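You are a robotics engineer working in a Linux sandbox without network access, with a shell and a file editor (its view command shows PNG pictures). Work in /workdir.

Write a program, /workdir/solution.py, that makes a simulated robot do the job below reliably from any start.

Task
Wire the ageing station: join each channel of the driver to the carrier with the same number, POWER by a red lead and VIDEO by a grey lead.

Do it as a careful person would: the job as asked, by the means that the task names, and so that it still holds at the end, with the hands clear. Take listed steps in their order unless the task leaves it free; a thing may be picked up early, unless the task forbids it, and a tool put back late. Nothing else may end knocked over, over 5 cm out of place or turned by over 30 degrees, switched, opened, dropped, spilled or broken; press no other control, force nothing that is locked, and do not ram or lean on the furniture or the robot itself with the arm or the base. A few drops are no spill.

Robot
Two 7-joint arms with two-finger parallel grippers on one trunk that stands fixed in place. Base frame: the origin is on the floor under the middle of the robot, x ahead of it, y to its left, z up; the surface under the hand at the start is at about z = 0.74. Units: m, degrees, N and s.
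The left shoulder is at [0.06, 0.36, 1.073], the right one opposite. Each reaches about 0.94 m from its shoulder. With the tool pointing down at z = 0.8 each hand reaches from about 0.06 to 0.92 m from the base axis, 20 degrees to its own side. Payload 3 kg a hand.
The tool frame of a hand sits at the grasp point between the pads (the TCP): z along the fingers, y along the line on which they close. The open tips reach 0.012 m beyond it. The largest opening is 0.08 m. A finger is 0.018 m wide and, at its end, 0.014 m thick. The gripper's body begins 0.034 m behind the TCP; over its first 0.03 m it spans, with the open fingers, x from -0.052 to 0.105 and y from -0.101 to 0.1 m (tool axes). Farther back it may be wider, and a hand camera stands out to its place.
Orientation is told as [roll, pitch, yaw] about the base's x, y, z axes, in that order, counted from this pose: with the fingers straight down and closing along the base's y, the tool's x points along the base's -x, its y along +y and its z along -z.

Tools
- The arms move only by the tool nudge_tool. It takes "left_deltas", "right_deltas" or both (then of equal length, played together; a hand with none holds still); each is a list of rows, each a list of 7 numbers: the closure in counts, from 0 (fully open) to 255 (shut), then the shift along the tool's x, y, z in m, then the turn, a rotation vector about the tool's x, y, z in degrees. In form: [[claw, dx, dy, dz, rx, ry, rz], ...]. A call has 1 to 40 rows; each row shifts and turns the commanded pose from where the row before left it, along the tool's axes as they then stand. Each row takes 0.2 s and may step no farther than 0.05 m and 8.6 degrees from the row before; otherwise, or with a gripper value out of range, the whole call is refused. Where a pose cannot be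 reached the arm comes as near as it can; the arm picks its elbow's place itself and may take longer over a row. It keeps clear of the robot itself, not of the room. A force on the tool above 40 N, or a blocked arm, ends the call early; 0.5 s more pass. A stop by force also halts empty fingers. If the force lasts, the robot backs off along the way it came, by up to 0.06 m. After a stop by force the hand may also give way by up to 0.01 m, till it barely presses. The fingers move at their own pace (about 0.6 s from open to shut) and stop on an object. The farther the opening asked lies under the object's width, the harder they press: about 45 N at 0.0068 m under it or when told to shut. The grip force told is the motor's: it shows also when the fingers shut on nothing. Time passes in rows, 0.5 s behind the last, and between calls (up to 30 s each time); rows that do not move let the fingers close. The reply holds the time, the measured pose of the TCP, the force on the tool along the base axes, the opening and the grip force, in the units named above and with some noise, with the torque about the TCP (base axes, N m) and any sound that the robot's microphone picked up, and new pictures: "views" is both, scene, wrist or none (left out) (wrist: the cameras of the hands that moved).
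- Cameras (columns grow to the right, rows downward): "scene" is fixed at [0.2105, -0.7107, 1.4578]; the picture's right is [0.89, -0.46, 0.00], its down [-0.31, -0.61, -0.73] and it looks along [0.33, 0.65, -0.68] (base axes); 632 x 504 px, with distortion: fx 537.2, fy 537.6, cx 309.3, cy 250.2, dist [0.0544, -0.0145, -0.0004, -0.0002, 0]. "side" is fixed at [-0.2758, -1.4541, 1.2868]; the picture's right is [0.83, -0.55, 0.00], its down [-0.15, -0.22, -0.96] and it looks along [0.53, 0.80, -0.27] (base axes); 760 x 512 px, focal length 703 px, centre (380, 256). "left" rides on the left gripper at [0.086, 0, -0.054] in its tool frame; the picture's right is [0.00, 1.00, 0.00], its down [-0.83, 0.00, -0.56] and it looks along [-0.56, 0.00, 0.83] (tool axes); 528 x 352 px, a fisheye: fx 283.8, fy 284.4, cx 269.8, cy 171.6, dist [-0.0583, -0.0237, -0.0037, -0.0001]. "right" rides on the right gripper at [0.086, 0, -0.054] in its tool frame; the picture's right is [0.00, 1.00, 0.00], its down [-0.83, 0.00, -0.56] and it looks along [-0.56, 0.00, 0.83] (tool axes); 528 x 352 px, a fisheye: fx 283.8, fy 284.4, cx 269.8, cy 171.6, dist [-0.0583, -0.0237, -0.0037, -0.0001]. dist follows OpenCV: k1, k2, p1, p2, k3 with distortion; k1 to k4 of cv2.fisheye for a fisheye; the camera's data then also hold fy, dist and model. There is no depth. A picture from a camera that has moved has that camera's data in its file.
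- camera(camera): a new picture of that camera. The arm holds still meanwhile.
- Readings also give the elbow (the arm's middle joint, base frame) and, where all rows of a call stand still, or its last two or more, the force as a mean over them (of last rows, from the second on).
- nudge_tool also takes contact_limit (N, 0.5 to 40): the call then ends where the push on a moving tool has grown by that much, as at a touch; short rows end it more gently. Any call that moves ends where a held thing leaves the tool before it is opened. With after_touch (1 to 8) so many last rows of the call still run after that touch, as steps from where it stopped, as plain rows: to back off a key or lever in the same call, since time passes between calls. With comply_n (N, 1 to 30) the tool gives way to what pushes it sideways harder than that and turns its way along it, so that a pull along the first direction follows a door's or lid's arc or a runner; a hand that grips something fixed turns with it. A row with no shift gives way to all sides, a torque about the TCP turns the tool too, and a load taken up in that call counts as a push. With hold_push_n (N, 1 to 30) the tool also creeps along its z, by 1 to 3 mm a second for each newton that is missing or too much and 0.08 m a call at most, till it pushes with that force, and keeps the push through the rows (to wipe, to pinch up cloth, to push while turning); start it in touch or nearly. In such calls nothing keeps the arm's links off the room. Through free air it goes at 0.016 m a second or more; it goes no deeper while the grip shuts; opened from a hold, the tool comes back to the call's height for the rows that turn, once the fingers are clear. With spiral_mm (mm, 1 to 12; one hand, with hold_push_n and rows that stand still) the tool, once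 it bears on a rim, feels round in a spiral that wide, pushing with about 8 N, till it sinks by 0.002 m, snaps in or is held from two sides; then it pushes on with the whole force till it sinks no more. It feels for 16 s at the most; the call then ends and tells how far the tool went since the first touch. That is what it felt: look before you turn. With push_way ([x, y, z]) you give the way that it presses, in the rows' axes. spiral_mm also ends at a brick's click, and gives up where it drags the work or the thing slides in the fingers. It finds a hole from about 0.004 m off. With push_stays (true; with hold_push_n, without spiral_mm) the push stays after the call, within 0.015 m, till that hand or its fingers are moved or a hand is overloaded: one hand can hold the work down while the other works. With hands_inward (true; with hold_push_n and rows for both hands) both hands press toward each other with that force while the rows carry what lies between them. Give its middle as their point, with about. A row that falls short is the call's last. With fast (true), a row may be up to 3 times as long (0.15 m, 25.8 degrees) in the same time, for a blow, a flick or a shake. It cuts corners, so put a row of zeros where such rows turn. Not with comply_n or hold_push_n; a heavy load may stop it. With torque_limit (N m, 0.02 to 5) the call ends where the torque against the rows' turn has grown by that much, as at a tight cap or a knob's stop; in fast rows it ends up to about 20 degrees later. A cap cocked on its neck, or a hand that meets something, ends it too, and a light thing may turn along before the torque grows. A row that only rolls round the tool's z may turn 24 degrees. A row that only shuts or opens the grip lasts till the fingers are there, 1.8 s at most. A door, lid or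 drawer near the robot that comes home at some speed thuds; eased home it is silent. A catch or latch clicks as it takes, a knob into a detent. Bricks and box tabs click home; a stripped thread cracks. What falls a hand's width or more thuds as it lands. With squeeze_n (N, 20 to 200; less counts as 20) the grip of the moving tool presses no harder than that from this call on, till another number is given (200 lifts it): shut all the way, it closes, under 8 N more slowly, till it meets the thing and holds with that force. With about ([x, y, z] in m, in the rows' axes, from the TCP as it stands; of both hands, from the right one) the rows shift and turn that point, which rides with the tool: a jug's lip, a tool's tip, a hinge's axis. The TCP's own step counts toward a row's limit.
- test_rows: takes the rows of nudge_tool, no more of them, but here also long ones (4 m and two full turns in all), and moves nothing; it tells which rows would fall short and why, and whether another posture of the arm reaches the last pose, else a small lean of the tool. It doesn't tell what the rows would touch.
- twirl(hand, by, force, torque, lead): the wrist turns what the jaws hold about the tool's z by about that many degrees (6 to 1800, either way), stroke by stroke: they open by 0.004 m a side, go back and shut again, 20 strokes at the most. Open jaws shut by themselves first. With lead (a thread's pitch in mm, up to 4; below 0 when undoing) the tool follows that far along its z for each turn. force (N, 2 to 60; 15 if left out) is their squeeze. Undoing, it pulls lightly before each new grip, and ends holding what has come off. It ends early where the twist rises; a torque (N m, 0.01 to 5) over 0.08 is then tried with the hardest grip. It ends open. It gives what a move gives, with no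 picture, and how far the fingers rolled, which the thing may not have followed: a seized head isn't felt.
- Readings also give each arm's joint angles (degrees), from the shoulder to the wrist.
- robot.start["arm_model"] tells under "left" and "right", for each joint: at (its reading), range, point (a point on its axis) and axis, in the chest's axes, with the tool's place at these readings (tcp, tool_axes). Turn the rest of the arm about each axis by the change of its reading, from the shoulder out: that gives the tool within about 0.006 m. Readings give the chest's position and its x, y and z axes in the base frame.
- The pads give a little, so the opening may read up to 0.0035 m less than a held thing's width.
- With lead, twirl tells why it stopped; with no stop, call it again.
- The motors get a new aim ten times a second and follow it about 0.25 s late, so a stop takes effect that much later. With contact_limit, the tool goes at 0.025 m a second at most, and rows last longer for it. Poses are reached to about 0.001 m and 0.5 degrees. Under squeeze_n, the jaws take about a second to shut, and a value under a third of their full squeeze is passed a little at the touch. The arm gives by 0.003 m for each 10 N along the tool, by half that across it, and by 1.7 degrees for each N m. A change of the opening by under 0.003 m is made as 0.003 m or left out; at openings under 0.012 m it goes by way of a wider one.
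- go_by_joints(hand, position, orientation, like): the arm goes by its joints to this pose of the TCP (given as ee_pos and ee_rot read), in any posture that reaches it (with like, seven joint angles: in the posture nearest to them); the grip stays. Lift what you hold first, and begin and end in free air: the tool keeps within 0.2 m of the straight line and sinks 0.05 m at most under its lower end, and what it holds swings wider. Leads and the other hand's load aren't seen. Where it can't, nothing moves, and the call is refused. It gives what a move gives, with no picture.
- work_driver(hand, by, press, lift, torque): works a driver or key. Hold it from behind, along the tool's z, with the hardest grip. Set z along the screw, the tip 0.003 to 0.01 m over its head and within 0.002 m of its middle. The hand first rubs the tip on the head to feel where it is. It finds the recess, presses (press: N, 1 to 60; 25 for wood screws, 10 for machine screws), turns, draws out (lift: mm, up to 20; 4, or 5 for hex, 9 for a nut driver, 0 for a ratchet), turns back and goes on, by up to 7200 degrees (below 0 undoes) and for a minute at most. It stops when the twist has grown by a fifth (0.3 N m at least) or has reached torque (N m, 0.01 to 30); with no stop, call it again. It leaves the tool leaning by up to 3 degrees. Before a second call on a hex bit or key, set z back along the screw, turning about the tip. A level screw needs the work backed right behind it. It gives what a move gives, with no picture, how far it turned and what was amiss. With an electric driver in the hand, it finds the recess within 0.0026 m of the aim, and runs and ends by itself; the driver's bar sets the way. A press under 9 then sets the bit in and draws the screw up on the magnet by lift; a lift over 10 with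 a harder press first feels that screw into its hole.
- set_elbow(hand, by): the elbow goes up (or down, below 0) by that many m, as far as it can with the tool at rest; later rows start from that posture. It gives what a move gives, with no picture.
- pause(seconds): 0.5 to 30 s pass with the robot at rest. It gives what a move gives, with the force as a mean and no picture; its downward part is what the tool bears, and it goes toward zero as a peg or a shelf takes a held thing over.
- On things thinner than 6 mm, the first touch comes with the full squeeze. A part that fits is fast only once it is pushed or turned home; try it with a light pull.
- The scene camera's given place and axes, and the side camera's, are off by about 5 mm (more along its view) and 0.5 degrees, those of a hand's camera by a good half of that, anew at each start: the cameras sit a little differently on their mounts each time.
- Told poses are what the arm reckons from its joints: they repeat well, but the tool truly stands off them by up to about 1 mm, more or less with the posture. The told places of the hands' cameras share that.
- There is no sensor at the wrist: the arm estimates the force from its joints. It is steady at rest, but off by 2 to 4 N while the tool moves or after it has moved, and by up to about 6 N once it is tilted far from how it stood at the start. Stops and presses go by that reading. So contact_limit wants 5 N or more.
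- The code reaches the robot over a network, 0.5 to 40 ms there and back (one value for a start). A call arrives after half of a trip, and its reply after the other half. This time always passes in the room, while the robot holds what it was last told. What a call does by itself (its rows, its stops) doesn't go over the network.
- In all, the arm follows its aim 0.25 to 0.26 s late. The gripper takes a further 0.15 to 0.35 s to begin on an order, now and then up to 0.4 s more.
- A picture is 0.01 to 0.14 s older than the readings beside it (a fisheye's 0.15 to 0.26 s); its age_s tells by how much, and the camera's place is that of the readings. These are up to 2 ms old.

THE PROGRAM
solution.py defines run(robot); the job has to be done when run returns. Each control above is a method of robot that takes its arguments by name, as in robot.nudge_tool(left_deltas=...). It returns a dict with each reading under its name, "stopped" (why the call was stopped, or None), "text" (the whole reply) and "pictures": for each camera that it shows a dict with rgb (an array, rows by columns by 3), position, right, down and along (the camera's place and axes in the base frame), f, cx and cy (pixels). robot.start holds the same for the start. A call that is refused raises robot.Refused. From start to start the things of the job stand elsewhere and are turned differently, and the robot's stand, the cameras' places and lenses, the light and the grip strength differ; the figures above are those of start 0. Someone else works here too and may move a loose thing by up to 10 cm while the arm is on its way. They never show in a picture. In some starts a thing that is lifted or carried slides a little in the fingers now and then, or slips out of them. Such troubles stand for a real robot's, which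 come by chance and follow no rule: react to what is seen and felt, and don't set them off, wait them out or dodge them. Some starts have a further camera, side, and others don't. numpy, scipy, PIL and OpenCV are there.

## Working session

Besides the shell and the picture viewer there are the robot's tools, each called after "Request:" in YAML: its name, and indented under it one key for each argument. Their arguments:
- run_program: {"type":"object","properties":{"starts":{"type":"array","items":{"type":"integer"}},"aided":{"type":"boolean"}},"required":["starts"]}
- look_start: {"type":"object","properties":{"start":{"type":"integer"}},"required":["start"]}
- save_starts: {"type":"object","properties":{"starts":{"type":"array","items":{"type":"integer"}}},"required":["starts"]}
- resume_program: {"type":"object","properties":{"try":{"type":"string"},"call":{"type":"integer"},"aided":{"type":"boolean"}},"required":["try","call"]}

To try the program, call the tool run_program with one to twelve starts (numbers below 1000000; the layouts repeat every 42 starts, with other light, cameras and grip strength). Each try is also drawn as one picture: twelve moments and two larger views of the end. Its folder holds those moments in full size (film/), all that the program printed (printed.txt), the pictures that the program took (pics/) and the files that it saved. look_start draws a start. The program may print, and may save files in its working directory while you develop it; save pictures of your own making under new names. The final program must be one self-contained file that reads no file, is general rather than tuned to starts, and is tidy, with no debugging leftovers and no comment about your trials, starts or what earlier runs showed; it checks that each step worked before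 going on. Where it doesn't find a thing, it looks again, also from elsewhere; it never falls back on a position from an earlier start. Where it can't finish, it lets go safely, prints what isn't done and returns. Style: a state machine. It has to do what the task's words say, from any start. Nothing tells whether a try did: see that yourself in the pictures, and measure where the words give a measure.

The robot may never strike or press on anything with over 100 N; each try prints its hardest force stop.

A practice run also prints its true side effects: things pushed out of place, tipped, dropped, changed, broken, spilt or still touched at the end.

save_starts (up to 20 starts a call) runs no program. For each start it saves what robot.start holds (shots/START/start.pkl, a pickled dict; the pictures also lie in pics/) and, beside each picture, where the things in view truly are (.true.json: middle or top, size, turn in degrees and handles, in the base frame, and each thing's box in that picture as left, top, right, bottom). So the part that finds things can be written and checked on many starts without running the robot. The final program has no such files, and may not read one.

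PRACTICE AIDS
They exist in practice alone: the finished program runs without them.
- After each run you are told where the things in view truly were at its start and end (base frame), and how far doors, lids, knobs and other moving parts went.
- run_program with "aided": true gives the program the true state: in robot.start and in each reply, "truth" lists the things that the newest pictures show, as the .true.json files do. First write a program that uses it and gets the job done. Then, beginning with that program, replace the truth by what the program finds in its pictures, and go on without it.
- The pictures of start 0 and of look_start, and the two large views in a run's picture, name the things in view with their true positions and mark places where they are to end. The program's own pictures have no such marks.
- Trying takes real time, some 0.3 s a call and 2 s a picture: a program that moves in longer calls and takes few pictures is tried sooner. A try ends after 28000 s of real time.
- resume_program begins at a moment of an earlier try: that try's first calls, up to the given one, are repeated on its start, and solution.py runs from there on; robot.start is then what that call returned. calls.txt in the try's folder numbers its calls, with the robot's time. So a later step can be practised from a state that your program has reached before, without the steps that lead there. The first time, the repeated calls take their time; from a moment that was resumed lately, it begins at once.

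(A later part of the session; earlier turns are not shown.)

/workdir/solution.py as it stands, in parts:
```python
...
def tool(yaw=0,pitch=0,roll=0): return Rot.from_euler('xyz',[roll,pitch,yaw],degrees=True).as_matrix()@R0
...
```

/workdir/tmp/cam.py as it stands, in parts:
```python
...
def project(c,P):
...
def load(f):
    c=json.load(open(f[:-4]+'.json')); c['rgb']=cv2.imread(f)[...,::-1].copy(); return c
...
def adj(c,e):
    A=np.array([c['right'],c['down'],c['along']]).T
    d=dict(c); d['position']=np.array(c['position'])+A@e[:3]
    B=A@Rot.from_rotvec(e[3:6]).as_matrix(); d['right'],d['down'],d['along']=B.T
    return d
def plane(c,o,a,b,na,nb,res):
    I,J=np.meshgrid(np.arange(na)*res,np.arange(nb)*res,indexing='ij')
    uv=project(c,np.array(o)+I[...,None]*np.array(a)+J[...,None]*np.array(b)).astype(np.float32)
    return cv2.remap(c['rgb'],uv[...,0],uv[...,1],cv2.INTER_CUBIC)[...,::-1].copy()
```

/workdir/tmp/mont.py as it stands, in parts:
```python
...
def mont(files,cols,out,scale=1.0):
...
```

View /workdir/tmp/m.png

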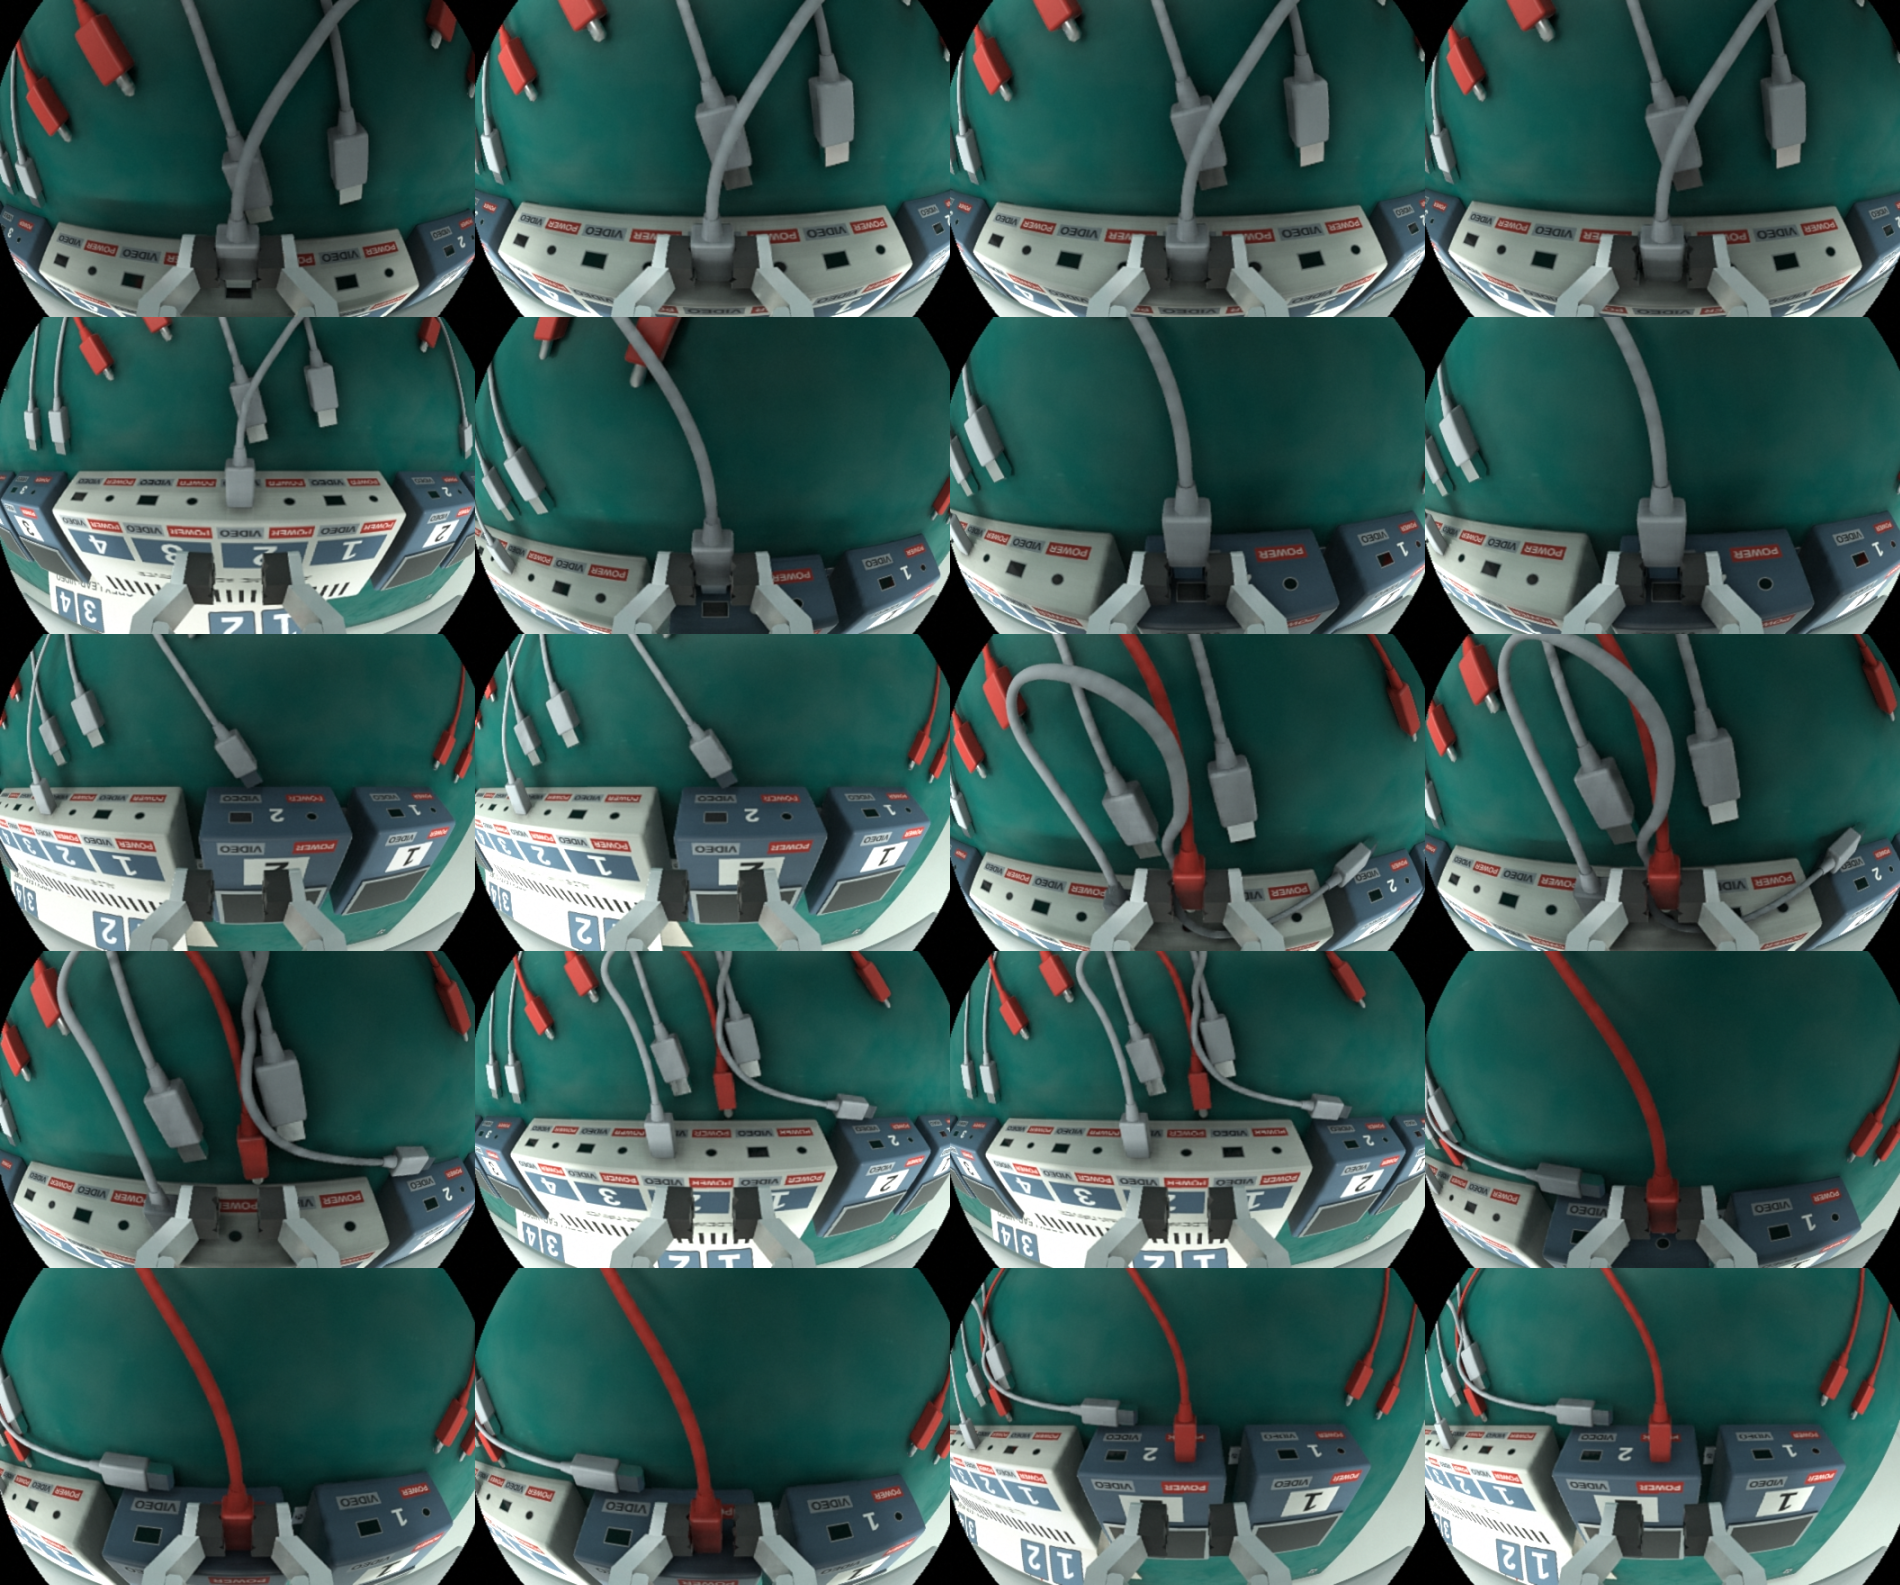

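```bash
cd /workdir; cat > tmp/s.py <<'E'
import sys,glob; sys.path.insert(0,'tmp')
from cam import *; from mont import mont
np.set_printoptions(linewidth=200,suppress=True)
ims=[]
rows=[]
for s in range(42):
    d=pickle.load(open(f'shots/{s}/start.pkl','rb'))
    for h in ('left','right'):
        c=d['pictures'][h]
        rgb=cv2.GaussianBlur(c['rgb'],(0,0),0.7).astype(float)
        t=json.load(open(f'shots/{s}/pics/000_{h}.true.json'))['things']
        q=(rgb[...,0]-rgb[...,1])/(rgb[...,0]+rgb[...,1]+10)
        tab=q<-0.2
        out={}
        for nm in ('grey plug','red plug'):
            v=[]
            for k in t:
                if k['name']==nm:
                    uv=project(c,k['centre']); u,w=int(round(uv[0])),int(round(uv[1]))
                    if 60<u<470 and 5<w<240:
                        p=rgb[w-3:w+4,u-3:u+4].reshape(-1,3); v.append(p[np.argsort(p[:,0])[-8:]].mean(0))
            out[nm]=np.median(v,0) if v else np.full(3,np.nan)
        wh=rgb[(rgb.min(2)>np.percentile(rgb.min(2),90))&(rgb.max(2)<250)].mean(0)
        noise=np.median(np.abs(c['rgb'][...,1].astype(float)-cv2.GaussianBlur(c['rgb'][...,1].astype(float),(0,0),1.5))[tab])*1.48
        rows.append(np.r_[s,np.median(rgb[tab],0),out['grey plug'],out['red plug'],wh,noise])
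        if s in (1,5,10,14,23,34) and h=='left': ims+= [c['rgb'][...,::-1],cv2.applyColorMap(np.clip(q*200+128,0,255).astype(np.uint8),cv2.COLORMAP_JET)]
R=np.array(rows)
for n,k in (('table',1),('grey',4),('red',7),('white',10)):
    v=R[:,k:k+3]; print(n,'G',np.nanpercentile(v[:,1],[0,10,50,90,100]).round(0),'R/G',np.nanpercentile(v[:,0]/v[:,1],[0,10,50,90,100]).round(2),'B/G',np.nanpercentile(v[:,2]/v[:,1],[0,10,50,90,100]).round(2))
print('noise',np.percentile(R[:,-1],[0,50,90,100]))
mont(ims,4,'tmp/m.png',0.9)
E
python3 tmp/s.py
```

```text
table G [ 51.  62.  73.  89. 102.] R/G [0.24 0.29 0.33 0.36 0.38] B/G [0.86 0.88 0.93 0.99 1.03]
grey G [ 89. 105. 136. 172. 188.] R/G [0.86 0.89 0.93 0.98 1.04] B/G [0.95 0.96 1.02 1.07 1.12]
red G [38. 45. 55. 69. 80.] R/G [2.3  2.51 2.75 3.   3.15] B/G [0.82 0.85 0.91 0.96 1.01]
white G [119. 160. 183. 214. 234.] R/G [0.91 0.94 0.98 1.02 1.04] B/G [0.9  0.91 0.96 1.01 1.05]
noise [0.75142733 1.36106919 2.0004702  2.51723635]
```

View /workdir/tmp/m.png

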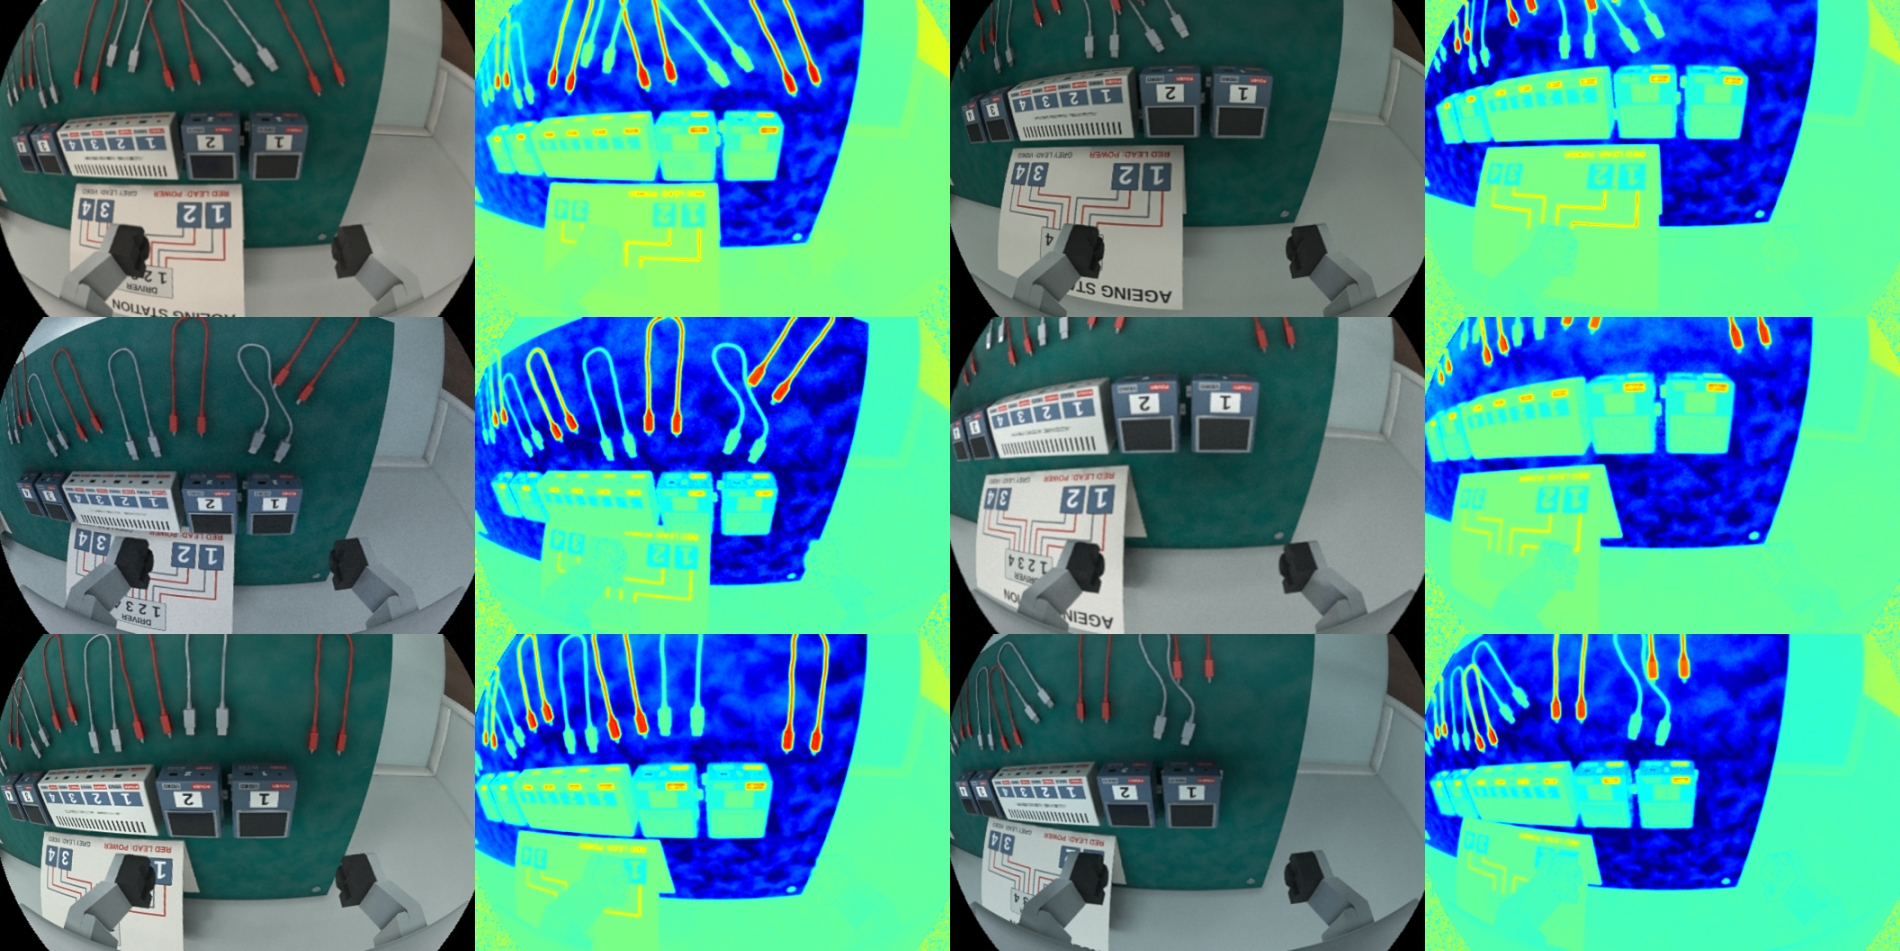

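```bash
cd /workdir; cat > tmp/s.py <<'E'
import sys,glob; sys.path.insert(0,'tmp')
from cam import *; from mont import mont
E,H=pickle.load(open('tmp/ba0.pkl','rb'))
fs=sorted(f for f in glob.glob('runs/005_start0/pics/*.png') if '/000' not in f)
c=adj(load(fs[11]),E[0])
res=0.00025
def grid(im):
    for k in range(0,im.shape[1],40):
        for j in range(0,im.shape[0],40): cv2.circle(im,(k,j),2 if k%200==0 or j%200==0 else 1,(0,255,255),-1)
    return im
a=grid(plane(c,[0.642+0.12,-0.07+0.35,0.792],[-1,0,0],[0,-1,0],520,1400,res))
c=adj(load('runs/004_start0/pics/028_left.png'),E[0])
fs=sorted(f for f in glob.glob('runs/006_start0/pics/*.png') if '/000' not in f)
c=adj(load(fs[3]),E[0])
b=grid(plane(c,[0.642-0.01,0.208-0.07-0.0+0.055,0.81],[0,0,-1],[1,0,0],320,1400,res))
c=adj(load(fs[5]),E[0])
cv2.imwrite('tmp/m.png',np.vstack([a]))
# screen height: triangulate the bezel's front corners
from scipy.optimize import least_squares
fs5=sorted(f for f in glob.glob('runs/005_start0/pics/*.png') if '/000' not in f)
ims=[]
for z in (0.792,0.795,0.798,0.801):
    p=[plane(adj(load(f),E[0]),[0.642+0.07,0.20,z],[-1,0,0],[0,-1,0],160,500,res)[...,1] for f in (fs5[11],fs[6])]
    ims.append(np.dstack([p[0],p[1],p[1]]))
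mont(ims,4,'tmp/m2.png',0.7)
cv2.imwrite('tmp/m.png',np.vstack([a,cv2.imread('tmp/m2.png')]))
E
python3 tmp/s.py
```

```text
(no output)
```

View /workdir/tmp/m.png

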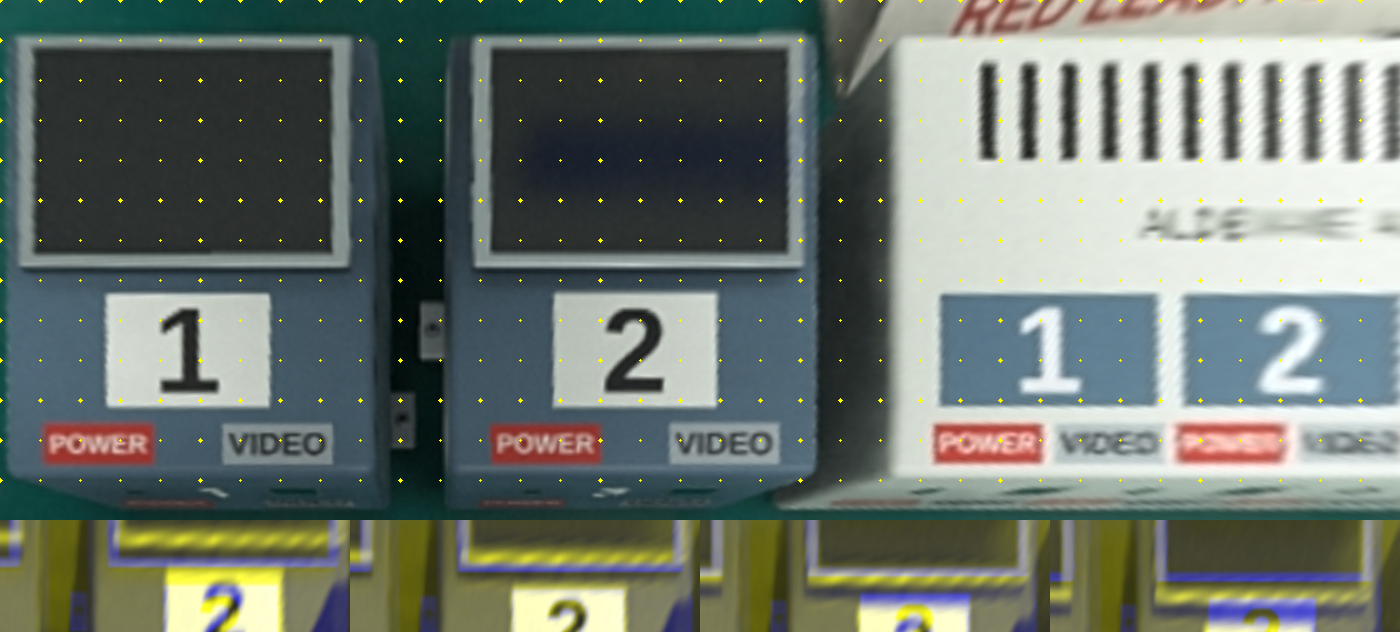

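```bash
cd /workdir; grep -h stopped runs/008_start0/printed.txt; sed -n '20,32p' runs/008_start0/calls.txt
```

```text
left t 39.9 cmd [0.5983 0.1602 0.7535] err mm [0.4 0.  6. ] rot [-0.4, -0.1, 33.9] F [-1.1  0.   1.4] w 0.0259 g 0.1 stopped in row 3 (left hand): the force on the tool changed by as much as was asked; the commanded pose now lies on the row's line, as far along as the tool got ["stopped in row 3 (left hand): the force on the tool changed by as much as was asked; the commanded pose now lies on the row's line, as far along as the tool got"]
20 20.0 s nudge_tool
21 20.7 s nudge_tool
22 21.4 s nudge_tool
23 22.1 s nudge_tool
24 22.9 s nudge_tool
25 23.6 s nudge_tool
26 24.3 s nudge_tool
27 25.0 s nudge_tool
28 26.1 s pause
29 26.1 s camera
30 26.1 s camera
31 27.0 s nudge_tool
32 27.8 s nudge_tool
```

```bash
mkdir -p /workdir/src; cd /workdir; cat > src/a_model.py <<'E'
"""Wire the ageing station: driver channel n to carrier n, POWER in red and VIDEO in grey.

The hand cameras find the row of boxes and are calibrated on its sockets. After that all
geometry is in the rig frame: its origin lies on the bench under the middle of the driver's
front, x runs into the sockets, y to the left and z up. Lengths are in m, angles in degrees.
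"""
import functools
import itertools
from dataclasses import dataclass

import cv2
import numpy as np
from scipy import ndimage, optimize
from scipy.spatial.transform import Rotation

# ---------------------------------------------------------------- the things of the job

RED, GREY = "red", "grey"
BENCH_HEIGHT = 0.74
SOCKET_HEIGHT = 0.036
BOX_HEIGHT, BOX_DEPTH = 0.054, 0.11
SCREEN_HEIGHT, SCREEN_SETBACK = 0.058, 0.05
DRIVER_HALF_WIDTH, CARRIER_HALF_WIDTH = 0.126, 0.046
CARRIER_Y = (0.302, 0.192, -0.192, -0.302)
CHANNEL_Y = (0.09, 0.03, -0.03, -0.09)

# A plug's frame sits in the middle of its body, with x toward the tip.
BODY_HALF = {RED: np.array([0.014, 0.006, 0.006]), GREY: np.array([0.014, 0.008, 0.006])}
TIP_HALF = {RED: np.array([0.00475, 0.00275, 0.00275]), GREY: np.array([0.006, 0.00625, 0.004])}
BOOT_END = 0.024
SEATED_X = -0.0125
CORD_LENGTH = 0.34


@dataclass(frozen=True)
class Socket:
    channel: int
    colour: str
    on_driver: bool

    @property
    def y(self):
        centre, half_gap = (CHANNEL_Y, 0.015) if self.on_driver else (CARRIER_Y, 0.022)
        return centre[self.channel] + (half_gap if self.colour == RED else -half_gap)

    @property
    def mate(self):
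        return Socket(self.channel, self.colour, not self.on_driver)

    def __str__(self):
        box = "driver channel" if self.on_driver else "carrier"
        return f"{box} {self.channel + 1} {'POWER' if self.colour == RED else 'VIDEO'}"


SOCKETS = [Socket(*key) for key in itertools.product(range(4), (RED, GREY), (True, False))]
LINKS = [socket for socket in SOCKETS if socket.on_driver]
BOXES = ([((0, -DRIVER_HALF_WIDTH, 0), (BOX_DEPTH, DRIVER_HALF_WIDTH, BOX_HEIGHT))]
         + [((setback, y - CARRIER_HALF_WIDTH, 0), (BOX_DEPTH, y + CARRIER_HALF_WIDTH, top))
            for y in CARRIER_Y
            for setback, top in ((0, BOX_HEIGHT), (SCREEN_SETBACK, SCREEN_HEIGHT))])

# ---------------------------------------------------------------- the robot

FULL_OPENING = 0.08
FINGER_REACH, FINGER_HALF_WIDTH, FINGER_THICKNESS = 0.012, 0.009, 0.014
CAMERA_IN_TOOL = np.array([0.086, 0.0, -0.054])
CAMERA_LEAN = 34.0
WRIST_BEHIND_TCP, WRIST_REACH = 0.207, 0.785
FINGERS_DOWN = np.diag([-1.0, 1.0, -1.0, 1.0])


# ---------------------------------------------------------------- geometry

def pose(position=(0, 0, 0), yaw=0.0, pitch=0.0, roll=0.0):
    matrix = np.eye(4)
    matrix[:3, :3] = Rotation.from_euler("xyz", [roll, pitch, yaw], degrees=True).as_matrix()
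    matrix[:3, 3] = position
    return matrix


def tool_pose(position=(0, 0, 0), yaw=0.0, pitch=0.0, roll=0.0):
    return pose(position, yaw, pitch, roll) @ FINGERS_DOWN


def angles(matrix):
    """Yaw, pitch and roll of a pose."""
    return Rotation.from_matrix(matrix[:3, :3]).as_euler("xyz", degrees=True)[::-1]


def shifted(matrix, by):
    moved = matrix.copy()
    moved[:3, 3] += by
    return moved


def at_height(matrix, z):
    return shifted(matrix, (0, 0, z - matrix[2, 3]))


def apply(matrix, points):
    return np.asarray(points) @ matrix[:3, :3].T + matrix[:3, 3]


def separation(a, b):
    """Distance and angle between two poses."""
    turn = Rotation.from_matrix(a[:3, :3].T @ b[:3, :3]).magnitude()
    return np.linalg.norm(a[:3, 3] - b[:3, 3]), np.degrees(turn)


def grid(*axes):
    """All points with a coordinate from each axis; axes of one value are dropped."""
    return np.squeeze(np.stack(np.meshgrid(*axes, indexing="ij"), -1))


def corners(low, high):
    return np.array(list(itertools.product(*zip(low, high))), float)


def ramp(value, zero, one):
    return np.clip((value - zero) / (one - zero), 0, 1)

E
cat > src/b_view.py <<'E'

# ---------------------------------------------------------------- pictures

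@functools.lru_cache(maxsize=4)
def fisheye_rays(shape, fx, fy, cx, cy, dist):
    """The unit ray of each pixel, in the camera's axes."""
    rows, columns = np.indices(shape)
    x, y = (columns - cx) / fx, (rows - cy) / fy
    radius = np.hypot(x, y) + 1e-9
    table = np.linspace(0, 1.3, 400)
    angle = np.interp(radius, table * np.polyval([*dist[::-1], 1], table ** 2), table)
    scale = np.sin(angle) / radius
    return np.stack([x * scale, y * scale, np.cos(angle)], -1).astype(np.float32)


class View:
    """A hand camera's picture, with the camera's pose in the rig frame."""

    FIELD = 0.95

    def __init__(self, picture, hand):
        self.rgb = picture["rgb"].astype(np.float32)
        self.focal = np.array([picture["f"], picture["fy"]])
        self.centre = np.array([picture["cx"], picture["cy"]])
        self.dist = tuple(picture["dist"])
        self.told = np.eye(4)
        axes = np.transpose([picture["right"], picture["down"], picture["along"]])
        self.told[:3, :3] = Rotation.from_matrix(axes).as_matrix()
        self.told[:3, 3] = picture["position"]
        self.opening = hand.opening
        self.tool = hand.pose
        self.place(hand.frame, hand.mount)

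    def place(self, frame, mount):
        self.pose = np.linalg.inv(frame) @ self.told @ mount
        self.position = self.pose[:3, 3]

    def project(self, points):
        """Column and row of each point; far outside the picture if the lens doesn't see it."""
        local = (np.asarray(points) - self.position) @ self.pose[:3, :3]
        radius = np.hypot(local[..., 0], local[..., 1]) + 1e-9
        angle = np.arctan2(radius, local[..., 2])
        scale = angle * np.polyval([*self.dist[::-1], 1], angle ** 2) / radius
        pixels = local[..., :2] * scale[..., None] * self.focal + self.centre
        return np.where(angle[..., None] < self.FIELD, pixels, -1e3)

    @staticmethod
    def read(image, pixels):
        flat = pixels.reshape(-1, 2).astype(np.float32)
        block = np.resize(flat, (len(flat) // 1024 + 1, 1024, 2))
        values = cv2.remap(image, block, None, cv2.INTER_LINEAR)
        values = values.reshape(-1, *image.shape[2:])[:len(flat)]
        return values.reshape(pixels.shape[:-1] + image.shape[2:])

    def sample(self, image, points):
        return self.read(image, self.project(points))

    def rays(self):
        local = fisheye_rays(self.rgb.shape[:2], *self.focal, *self.centre, self.dist)
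        return local @ self.pose[:3, :3].T.astype(np.float32), local[..., 2] > np.cos(self.FIELD)

    def covered_by(self, low, high, frame=np.eye(4)):
        """The pixels that look at a box, given by two corners in a frame."""
        rays = self.rays()[0] @ frame[:3, :3].astype(np.float32) + np.float32(1e-7)
        origin = apply(np.linalg.inv(frame), self.position)
        first, second = np.float32(low - origin) / rays, np.float32(high - origin) / rays
        enter, leave = np.minimum(first, second).max(-1), np.maximum(first, second).min(-1)
        return (enter < leave) & (leave > 0)

    @functools.cached_property
    def warmth(self):
        """About -0.45 on the green bench, 0 on grey and 0.45 on red."""
        smooth = cv2.GaussianBlur(self.rgb, (0, 0), 0.5)
        return (smooth[..., 0] - smooth[..., 1]) / (smooth[..., 0] + smooth[..., 1] + 2)

E
cat > src/c_hand.py <<'E'

# ---------------------------------------------------------------- the hands

class Hand:
    """One arm. It takes and tells poses in the rig frame, as its own camera has measured it."""

    def __init__(self, robot, name):
        self.robot, self.name = robot, name
        self.side = 1 if name == "left" else -1
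        self.frame = pose((0, 0, BENCH_HEIGHT))
        self.mount = np.eye(4)
        self.carrier_offsets = np.zeros((4, 3))
        self.note(robot.start)
        self.base_aim = self.base_pose
        self.claw = self.counts(self.opening)
        chest = np.array(robot.start["chest position"])
        self.shoulder = chest + robot.start["arm_model"][name]["point"][1]
        self.home = tool_pose(self.shoulder + (0.36, 0.16 * self.side, -0.02))

    @staticmethod
    def counts(opening):
        return int(np.clip(round(255 * (1 - opening / FULL_OPENING)), 0, 255))

    def note(self, reply):
        roll, pitch, yaw = reply[f"{self.name}_ee_rot"]
        self.base_pose = tool_pose(reply[f"{self.name}_ee_pos"], yaw, pitch, roll)
        self.force = np.array(reply[f"{self.name}_wrist_force"]) @ self.frame[:3, :3]
        self.opening = reply[f"{self.name}_gripper_width"]
        self.snapped = "snap" in reply["text"]

    @property
    def pose(self):
        return np.linalg.inv(self.frame) @ self.base_pose

    @property
    def aim(self):
        return np.linalg.inv(self.frame) @ self.base_aim

    def socket_position(self, socket):
        offset = 0 if socket.on_driver else self.carrier_offsets[socket.channel]
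        return np.array([0, socket.y, SOCKET_HEIGHT]) + offset

    def spare_reach(self, tool):
        """How much farther the arm could stretch at this pose of the tool."""
        wrist = apply(self.frame @ tool, (0, 0, -WRIST_BEHIND_TCP))
        return WRIST_REACH - np.linalg.norm(wrist - self.shoulder)

    def move(self, *waypoints, step=0.04, turn=8.0, opening=None, rest=0, **options):
        """Go through the waypoints in straight lines. Tells whether nothing stopped the hand."""
        if opening is not None:
            self.claw = self.counts(opening)
        path = [self.base_aim]
        for waypoint in waypoints:
            start, goal = path[-1], self.frame @ waypoint
            distance, angle = separation(start, goal)
            count = int(np.ceil(max(distance / step, angle / turn, 1e-6) - 1e-9))
            spin = Rotation.from_matrix(start[:3, :3].T @ goal[:3, :3]).as_rotvec()
            for share in np.arange(1, count + 1) / count:
                between = shifted(start, share * (goal - start)[:3, 3])
                between[:3, :3] = start[:3, :3] @ Rotation.from_rotvec(share * spin).as_matrix()
                path.append(between)
        path += path[-1:] * rest
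        return all(self.play(path[i:i + 41], options) for i in range(0, len(path) - 1, 40))

    def play(self, path, options):
        rows = []
        for before, after in zip(path, path[1:]):
            delta = np.linalg.inv(before) @ after
            spin = Rotation.from_matrix(delta[:3, :3]).as_rotvec(degrees=True)
            rows.append([self.claw, *map(float, delta[:3, 3]), *map(float, spin)])
        reply = self.robot.nudge_tool(**{f"{self.name}_deltas": rows}, **options)
        self.note(reply)
        self.base_aim = self.base_pose if reply["stopped"] else path[-1]
        return not reply["stopped"]

    def travel(self, *waypoints, tolerance=0.003, **options):
        """Move through free air and make sure that the hand has arrived."""
        for _ in range(3):
            if not self.move(*waypoints, **options):
                return False
            distance, angle = separation(self.pose, waypoints[-1])
            if distance < tolerance and angle < 1.5:
                return True
            self.base_aim, waypoints = self.base_pose, waypoints[-1:]
        return False

    def fly(self, goal, **options):
        """Go to a pose by a way that stays above the boxes and the leads."""
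        height = max(0.11, min(self.aim[2, 3], goal[2, 3]))
        way = [at_height(end, height) for end in (self.aim, goal) if end[2, 3] < height]
        return self.travel(*way, goal, **options)

    def park(self):
        if separation(self.base_pose, self.home)[0] > 0.01:
            self.fly(np.linalg.inv(self.frame) @ self.home, tolerance=0.01)

    def look(self):
        """A picture, once the arm has been still for longer than the picture is old."""
        self.note(self.robot.pause(seconds=0.6))
        reply = self.robot.camera(camera=self.name)
        self.note(reply)
        return View(reply["pictures"][self.name], self)

    def look_at(self, target, distance, tilt, lead=0.0, yaw=0.0, roll=0.0):
        """Look at a point along a line tilted from the vertical, with the camera's axis a further
        `lead` ahead. Where the arm is too short for that, the line is tilted more."""
        for tilt in np.arange(tilt, 66, 3.0):
            sight = pose(yaw=yaw, pitch=-tilt)[:3, 2]
            goal = tool_pose(target + distance * sight, yaw, CAMERA_LEAN - tilt - lead, roll)
            goal = goal @ pose(-CAMERA_IN_TOOL)
            if self.spare_reach(goal) > 0:
                self.fly(goal, opening=FULL_OPENING)
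                return self.look()
        return None

E
cat > src/d_rig.py <<'E'

# ---------------------------------------------------------------- finding the boxes

def top_pattern(x, y):
    """Where the tops of the boxes are red (POWER labels) and where they are blue."""
    red, blue = np.zeros(x.shape, bool), np.zeros(x.shape, bool)
    for socket in SOCKETS:
        if socket.colour == RED:
            red |= (abs(x - 0.009) < 0.005) & (abs(y - socket.y) < 0.014)
    for centre in CHANNEL_Y:
        blue |= (abs(x - 0.032) < 0.014) & (abs(y - centre) < 0.027) & (abs(y - centre) > 0.006)
    for centre in CARRIER_Y:
        top = (abs(x - 0.026) < 0.026) & (abs(y - centre) < CARRIER_HALF_WIDTH)
        blue |= top & ~((abs(x - 0.032) < 0.014) & (abs(y - centre) < 0.02)) & ~red
    return np.dstack([red, 0.6 * blue]).astype(np.float32)


def locate_rig(views):
    """The rig's pose in the frame of these views, and how well its pattern fits (up to 1)."""
    cell = 0.002
    xs, ys = np.arange(0.4, 1.05, cell), np.arange(-0.75, 0.75, cell)
    points = grid(xs, ys, [BOX_HEIGHT])
    total, weight = 0, 1e-6
    for view in views:
        smooth = cv2.GaussianBlur(view.rgb, (0, 0), 0.8)
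        blueness = smooth[..., 2] / (smooth[..., 1] + 4)
        layers = np.dstack([ramp(view.warmth, 0.06, 0.25), 0.6 * ramp(blueness, 1.05, 1.2),
                            np.ones_like(blueness)])
        nearness = np.linalg.norm(points - view.position, axis=-1, keepdims=True) ** -4
        seen = view.sample(layers, points) * nearness
        total, weight = total + seen[..., :2], weight + seen[..., 2:]
    top = (total / weight).astype(np.float32)
    offsets = grid(np.arange(-45, 46) * cell, np.arange(-190, 191) * cell, [0])
    best = (0, None)
    for yaw in np.arange(-8, 8.1, 0.5):
        local = apply(pose(yaw=-yaw), offsets)
        pattern = cv2.GaussianBlur(top_pattern(local[..., 0], local[..., 1]), (0, 0), 1)
        fit = cv2.matchTemplate(top, pattern, cv2.TM_CCOEFF_NORMED)
        _, score, _, (column, row) = cv2.minMaxLoc(fit)
        if score > best[0]:
            best = (score, pose((xs[row + 45], ys[column + 190], 0), yaw))
    return best[1], best[0]


HOLE_CELL = 0.0002


@functools.lru_cache(maxsize=2)
def hole_pattern(colour):
    reach = 32 if colour == RED else 46
    z, y = np.mgrid[-34:35, -reach:reach + 1] * HOLE_CELL
    hole = np.hypot(y, z) < 0.0035 if colour == RED else (abs(y) < 0.007) & (abs(z) < 0.0048)
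    return cv2.GaussianBlur(1 - hole.astype(np.float32), (0, 0), 1.5)


def find_hole(view, colour, expected, search):
    """Where the socket's dark opening shows on the plane of the front, or None."""
    pattern = hole_pattern(colour)
    margin = round(search / HOLE_CELL)
    up, across = ((np.arange(n + 2 * margin) - n // 2 - margin) * HOLE_CELL for n in pattern.shape)
    points = expected + grid([0], across, up).swapaxes(0, 1)
    sight = expected - view.position
    if sight[0] < 0.55 * np.linalg.norm(sight) or view.sample(view.rgb[..., 1] * 0 + 1, points).min() < 1:
        return None
    fit = cv2.matchTemplate(view.sample(view.rgb, points).mean(-1), pattern, cv2.TM_CCOEFF_NORMED)
    row, column = np.unravel_index(fit.argmax(), fit.shape)
    if fit.max() < 0.72 or not (0 < row < 2 * margin and 0 < column < 2 * margin):
        return None
    peak = [index - margin + (a - c) / (2 * (a - 2 * b + c) - 1e-9) for index, (a, b, c) in
            ((column, fit[row, column - 1:column + 2]), (row, fit[row - 1:row + 2, column]))]
    return expected + np.array([0, *peak]) * HOLE_CELL


def calibrate(hand, views):
    """Fit the camera's mount, the rig frame and the carriers' places to the sockets in the views.
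    Tells how many sockets agree with the fit."""
    first_frame = hand.frame
    spread = np.array([0.003] * 3 + [0.3] * 3 + [0.01] * 3 + [2.0] + [0.0015] * 8)

    def adopt(values):
        values = values * spread
        hand.mount = pose(values[:3], *values[3:6])
        hand.frame = first_frame @ pose(values[6:9], values[9])
        hand.carrier_offsets[:, :2] = values[10:].reshape(4, 2)
        for view in views:
            view.place(hand.frame, hand.mount)

    def errors(values):
        adopt(values)
        misses = [view.project(hand.socket_position(socket)) - pixel for view, socket, pixel in seen]
        return np.concatenate([*misses, 0.4 * values])

    values = np.zeros(len(spread))
    for search in (0.014, 0.004):
        adopt(values)
        holes = [(view, socket, find_hole(view, socket.colour, hand.socket_position(socket), search))
                 for view in views for socket in SOCKETS]
        seen = [(view, socket, view.project(hole)) for view, socket, hole in holes if hole is not None]
        values = optimize.least_squares(errors, values, loss="soft_l1", f_scale=0.7).x
    misses = errors(values)[:2 * len(seen)].reshape(-1, 2)
    hand.debug = (len(seen), np.sqrt((misses ** 2).mean()), (values * spread))
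    return int((np.linalg.norm(misses, axis=1) < 1.5).sum())

E
cat > src/z_dev.py <<'E'


import pickle, time
class Recorder:
    def __init__(self, robot):
        self._r = robot; self.start = robot.start; self.Refused = robot.Refused
        self._f = open('log.pkl', 'wb'); pickle.dump(('start', {}, robot.start), self._f)
    def __getattr__(self, name):
        def call(**k):
            o = getattr(self._r, name)(**k)
            pickle.dump((name, k, o), self._f); self._f.flush()
            if o.get('stopped'): print('   [', o['time'], o['stopped'], ']')
            return o
        return call
_run = run
def run(robot):
    np.set_printoptions(precision=4, suppress=True, linewidth=200)
    _run(robot if hasattr(robot, 'replay') else Recorder(robot))
E
cat > tmp/t1.py <<'E'

def survey_views(hand, y):
    out=[]
    for dy,x,tilt,lead,dist in ((0.13,-0.07,14,4,0.26),(0.02,-0.04,14,0,0.24),(-0.13,-0.07,14,4,0.26),(-0.03,-0.16,28,-4,0.28)):
        out.append(hand.look_at(np.array([x,y+dy*hand.side,0]),dist,tilt,lead))
    return out
def run(robot):
    hands=[Hand(robot,n) for n in ('left','right')]
    t=time.time()
    rig,score=locate_rig([View(robot.start['pictures'][h.name],h) for h in hands])
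    print('rig',rig[:3,3],angles(rig)[0],score,time.time()-t)
    for h in hands: h.frame=h.frame@rig
    data={}
    for h,o in (hands,hands[::-1]):
        o.park()
        views=[h.look_at(np.array([0,h.side*y,SOCKET_HEIGHT]),0.14,tilt,lead,yaw,roll) for y,tilt,lead,yaw,roll in
            ((0.30,54,4,0,0),(0.25,50,-11,0,0),(0.19,52,2,-25,0),(0.19,52,2,25,0),(0.12,50,4,0,18),(0.12,50,4,0,-18),(0.05,54,4,0,0),(-0.03,54,4,0,0))]
        views=[v for v in views if v]
        t=time.time()
        n=calibrate(h,views); print(h.name,len(views),n,h.debug[:2],'frame',h.frame[:3,3],angles(h.frame)[0].round(2),time.time()-t,'\n   mount',(h.debug[2][:3]*1000).round(1),h.debug[2][3:6].round(2),'car',(h.debug[2][10:]*1000).round(1))
        for y in (0.1,0.3):
            survey_views(h,y*h.side)
    hands[1].park()
E
cat src/[a-d]_*.py tmp/t1.py src/z_dev.py > solution.py
cat > tmp/s.py <<'E'
import sys,pickle,types; sys.path.insert(0,'.')
from solution import *
for s in range(42):
    r=types.SimpleNamespace(start=pickle.load(open(f'shots/{s}/start.pkl','rb')))
    hands=[Hand(r,n) for n in ('left','right')]
    rig,score=locate_rig([View(r.start['pictures'][h.name],h) for h in hands])
    print(s,rig[:2,3].round(3),angles(rig)[0].round(1),round(score,2),end=' | ')
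E
time python3 tmp/s.py
```

```text
0 [ 0.644 -0.072] 0.0 0.53 | 1 [ 0.692 -0.074] 0.5 0.48 | 2 [ 0.692 -0.168] -0.5 0.69 | 3 [ 0.742 -0.17 ] 0.0 0.46 | 4 [ 0.74  -0.122] 0.0 0.52 | 5 [ 0.638 -0.022] -0.5 0.7 | 6 [ 0.79  -0.072] 0.0 0.5 | 7 [ 0.79  -0.022] 0.0 0.56 | 8 [ 0.744 -0.022] -0.5 0.65 | 9 [ 0.694 -0.02 ] 0.5 0.45 | 10 [ 0.69  -0.072] -0.5 0.76 | 11 [ 0.74  -0.172] -0.5 0.47 | 12 [ 0.79  -0.066] -0.5 0.63 | 13 [0.784 0.028] 0.5 0.49 | 14 [ 0.644 -0.072] -0.5 0.67 | 15 [ 0.744 -0.118] 0.0 0.54 | 16 [ 0.694 -0.12 ] 0.0 0.6 | 17 [ 0.792 -0.17 ] 0.0 0.41 | 18 [ 0.692 -0.122] 0.0 0.4 | 19 [ 0.792 -0.072] 0.0 0.56 | 20 [ 0.746 -0.172] -1.0 0.34 | 21 [ 0.69  -0.024] 0.0 0.46 | 22 [ 0.74  -0.118] 0.5 0.67 | 23 [ 0.69 -0.12] 0.0 0.58 | 24 [ 0.69  -0.022] -0.5 0.55 | 25 [ 0.788 -0.074] -0.5 0.58 | 26 [ 0.74  -0.072] -0.5 0.69 | 27 [ 0.788 -0.068] 0.0 0.53 | 28 [ 0.692 -0.022] 0.0 0.57 | 29 [ 0.79  -0.076] 0.5 0.5 | 30 [ 0.69  -0.018] -0.5 0.69 | 31 [ 0.742 -0.17 ] 0.5 0.46 | 32 [ 0.744 -0.07 ] 0.0 0.58 | 33 [ 0.64  -0.018] 0.0 0.65 | 34 [ 0.786 -0.12 ] -0.5 0.68 | 35 [ 0.74  -0.072] 0.0 0.39 | 36 [0.738 0.026] 0.5 0.61 | 37 [0.74  0.028] -0.5 0.37 | 38 [ 0.738 -0.022] 0.5 0.62 | 39 [ 0.69  -0.122] -0.5 0.63 | 40 [ 0.79  -0.072] -0.5 0.51 | 41 [ 0.746 -0.07 ] 0.0 0.49 | 
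real	0m31.383s
user	0m30.619s
sys	0m0.919s
```

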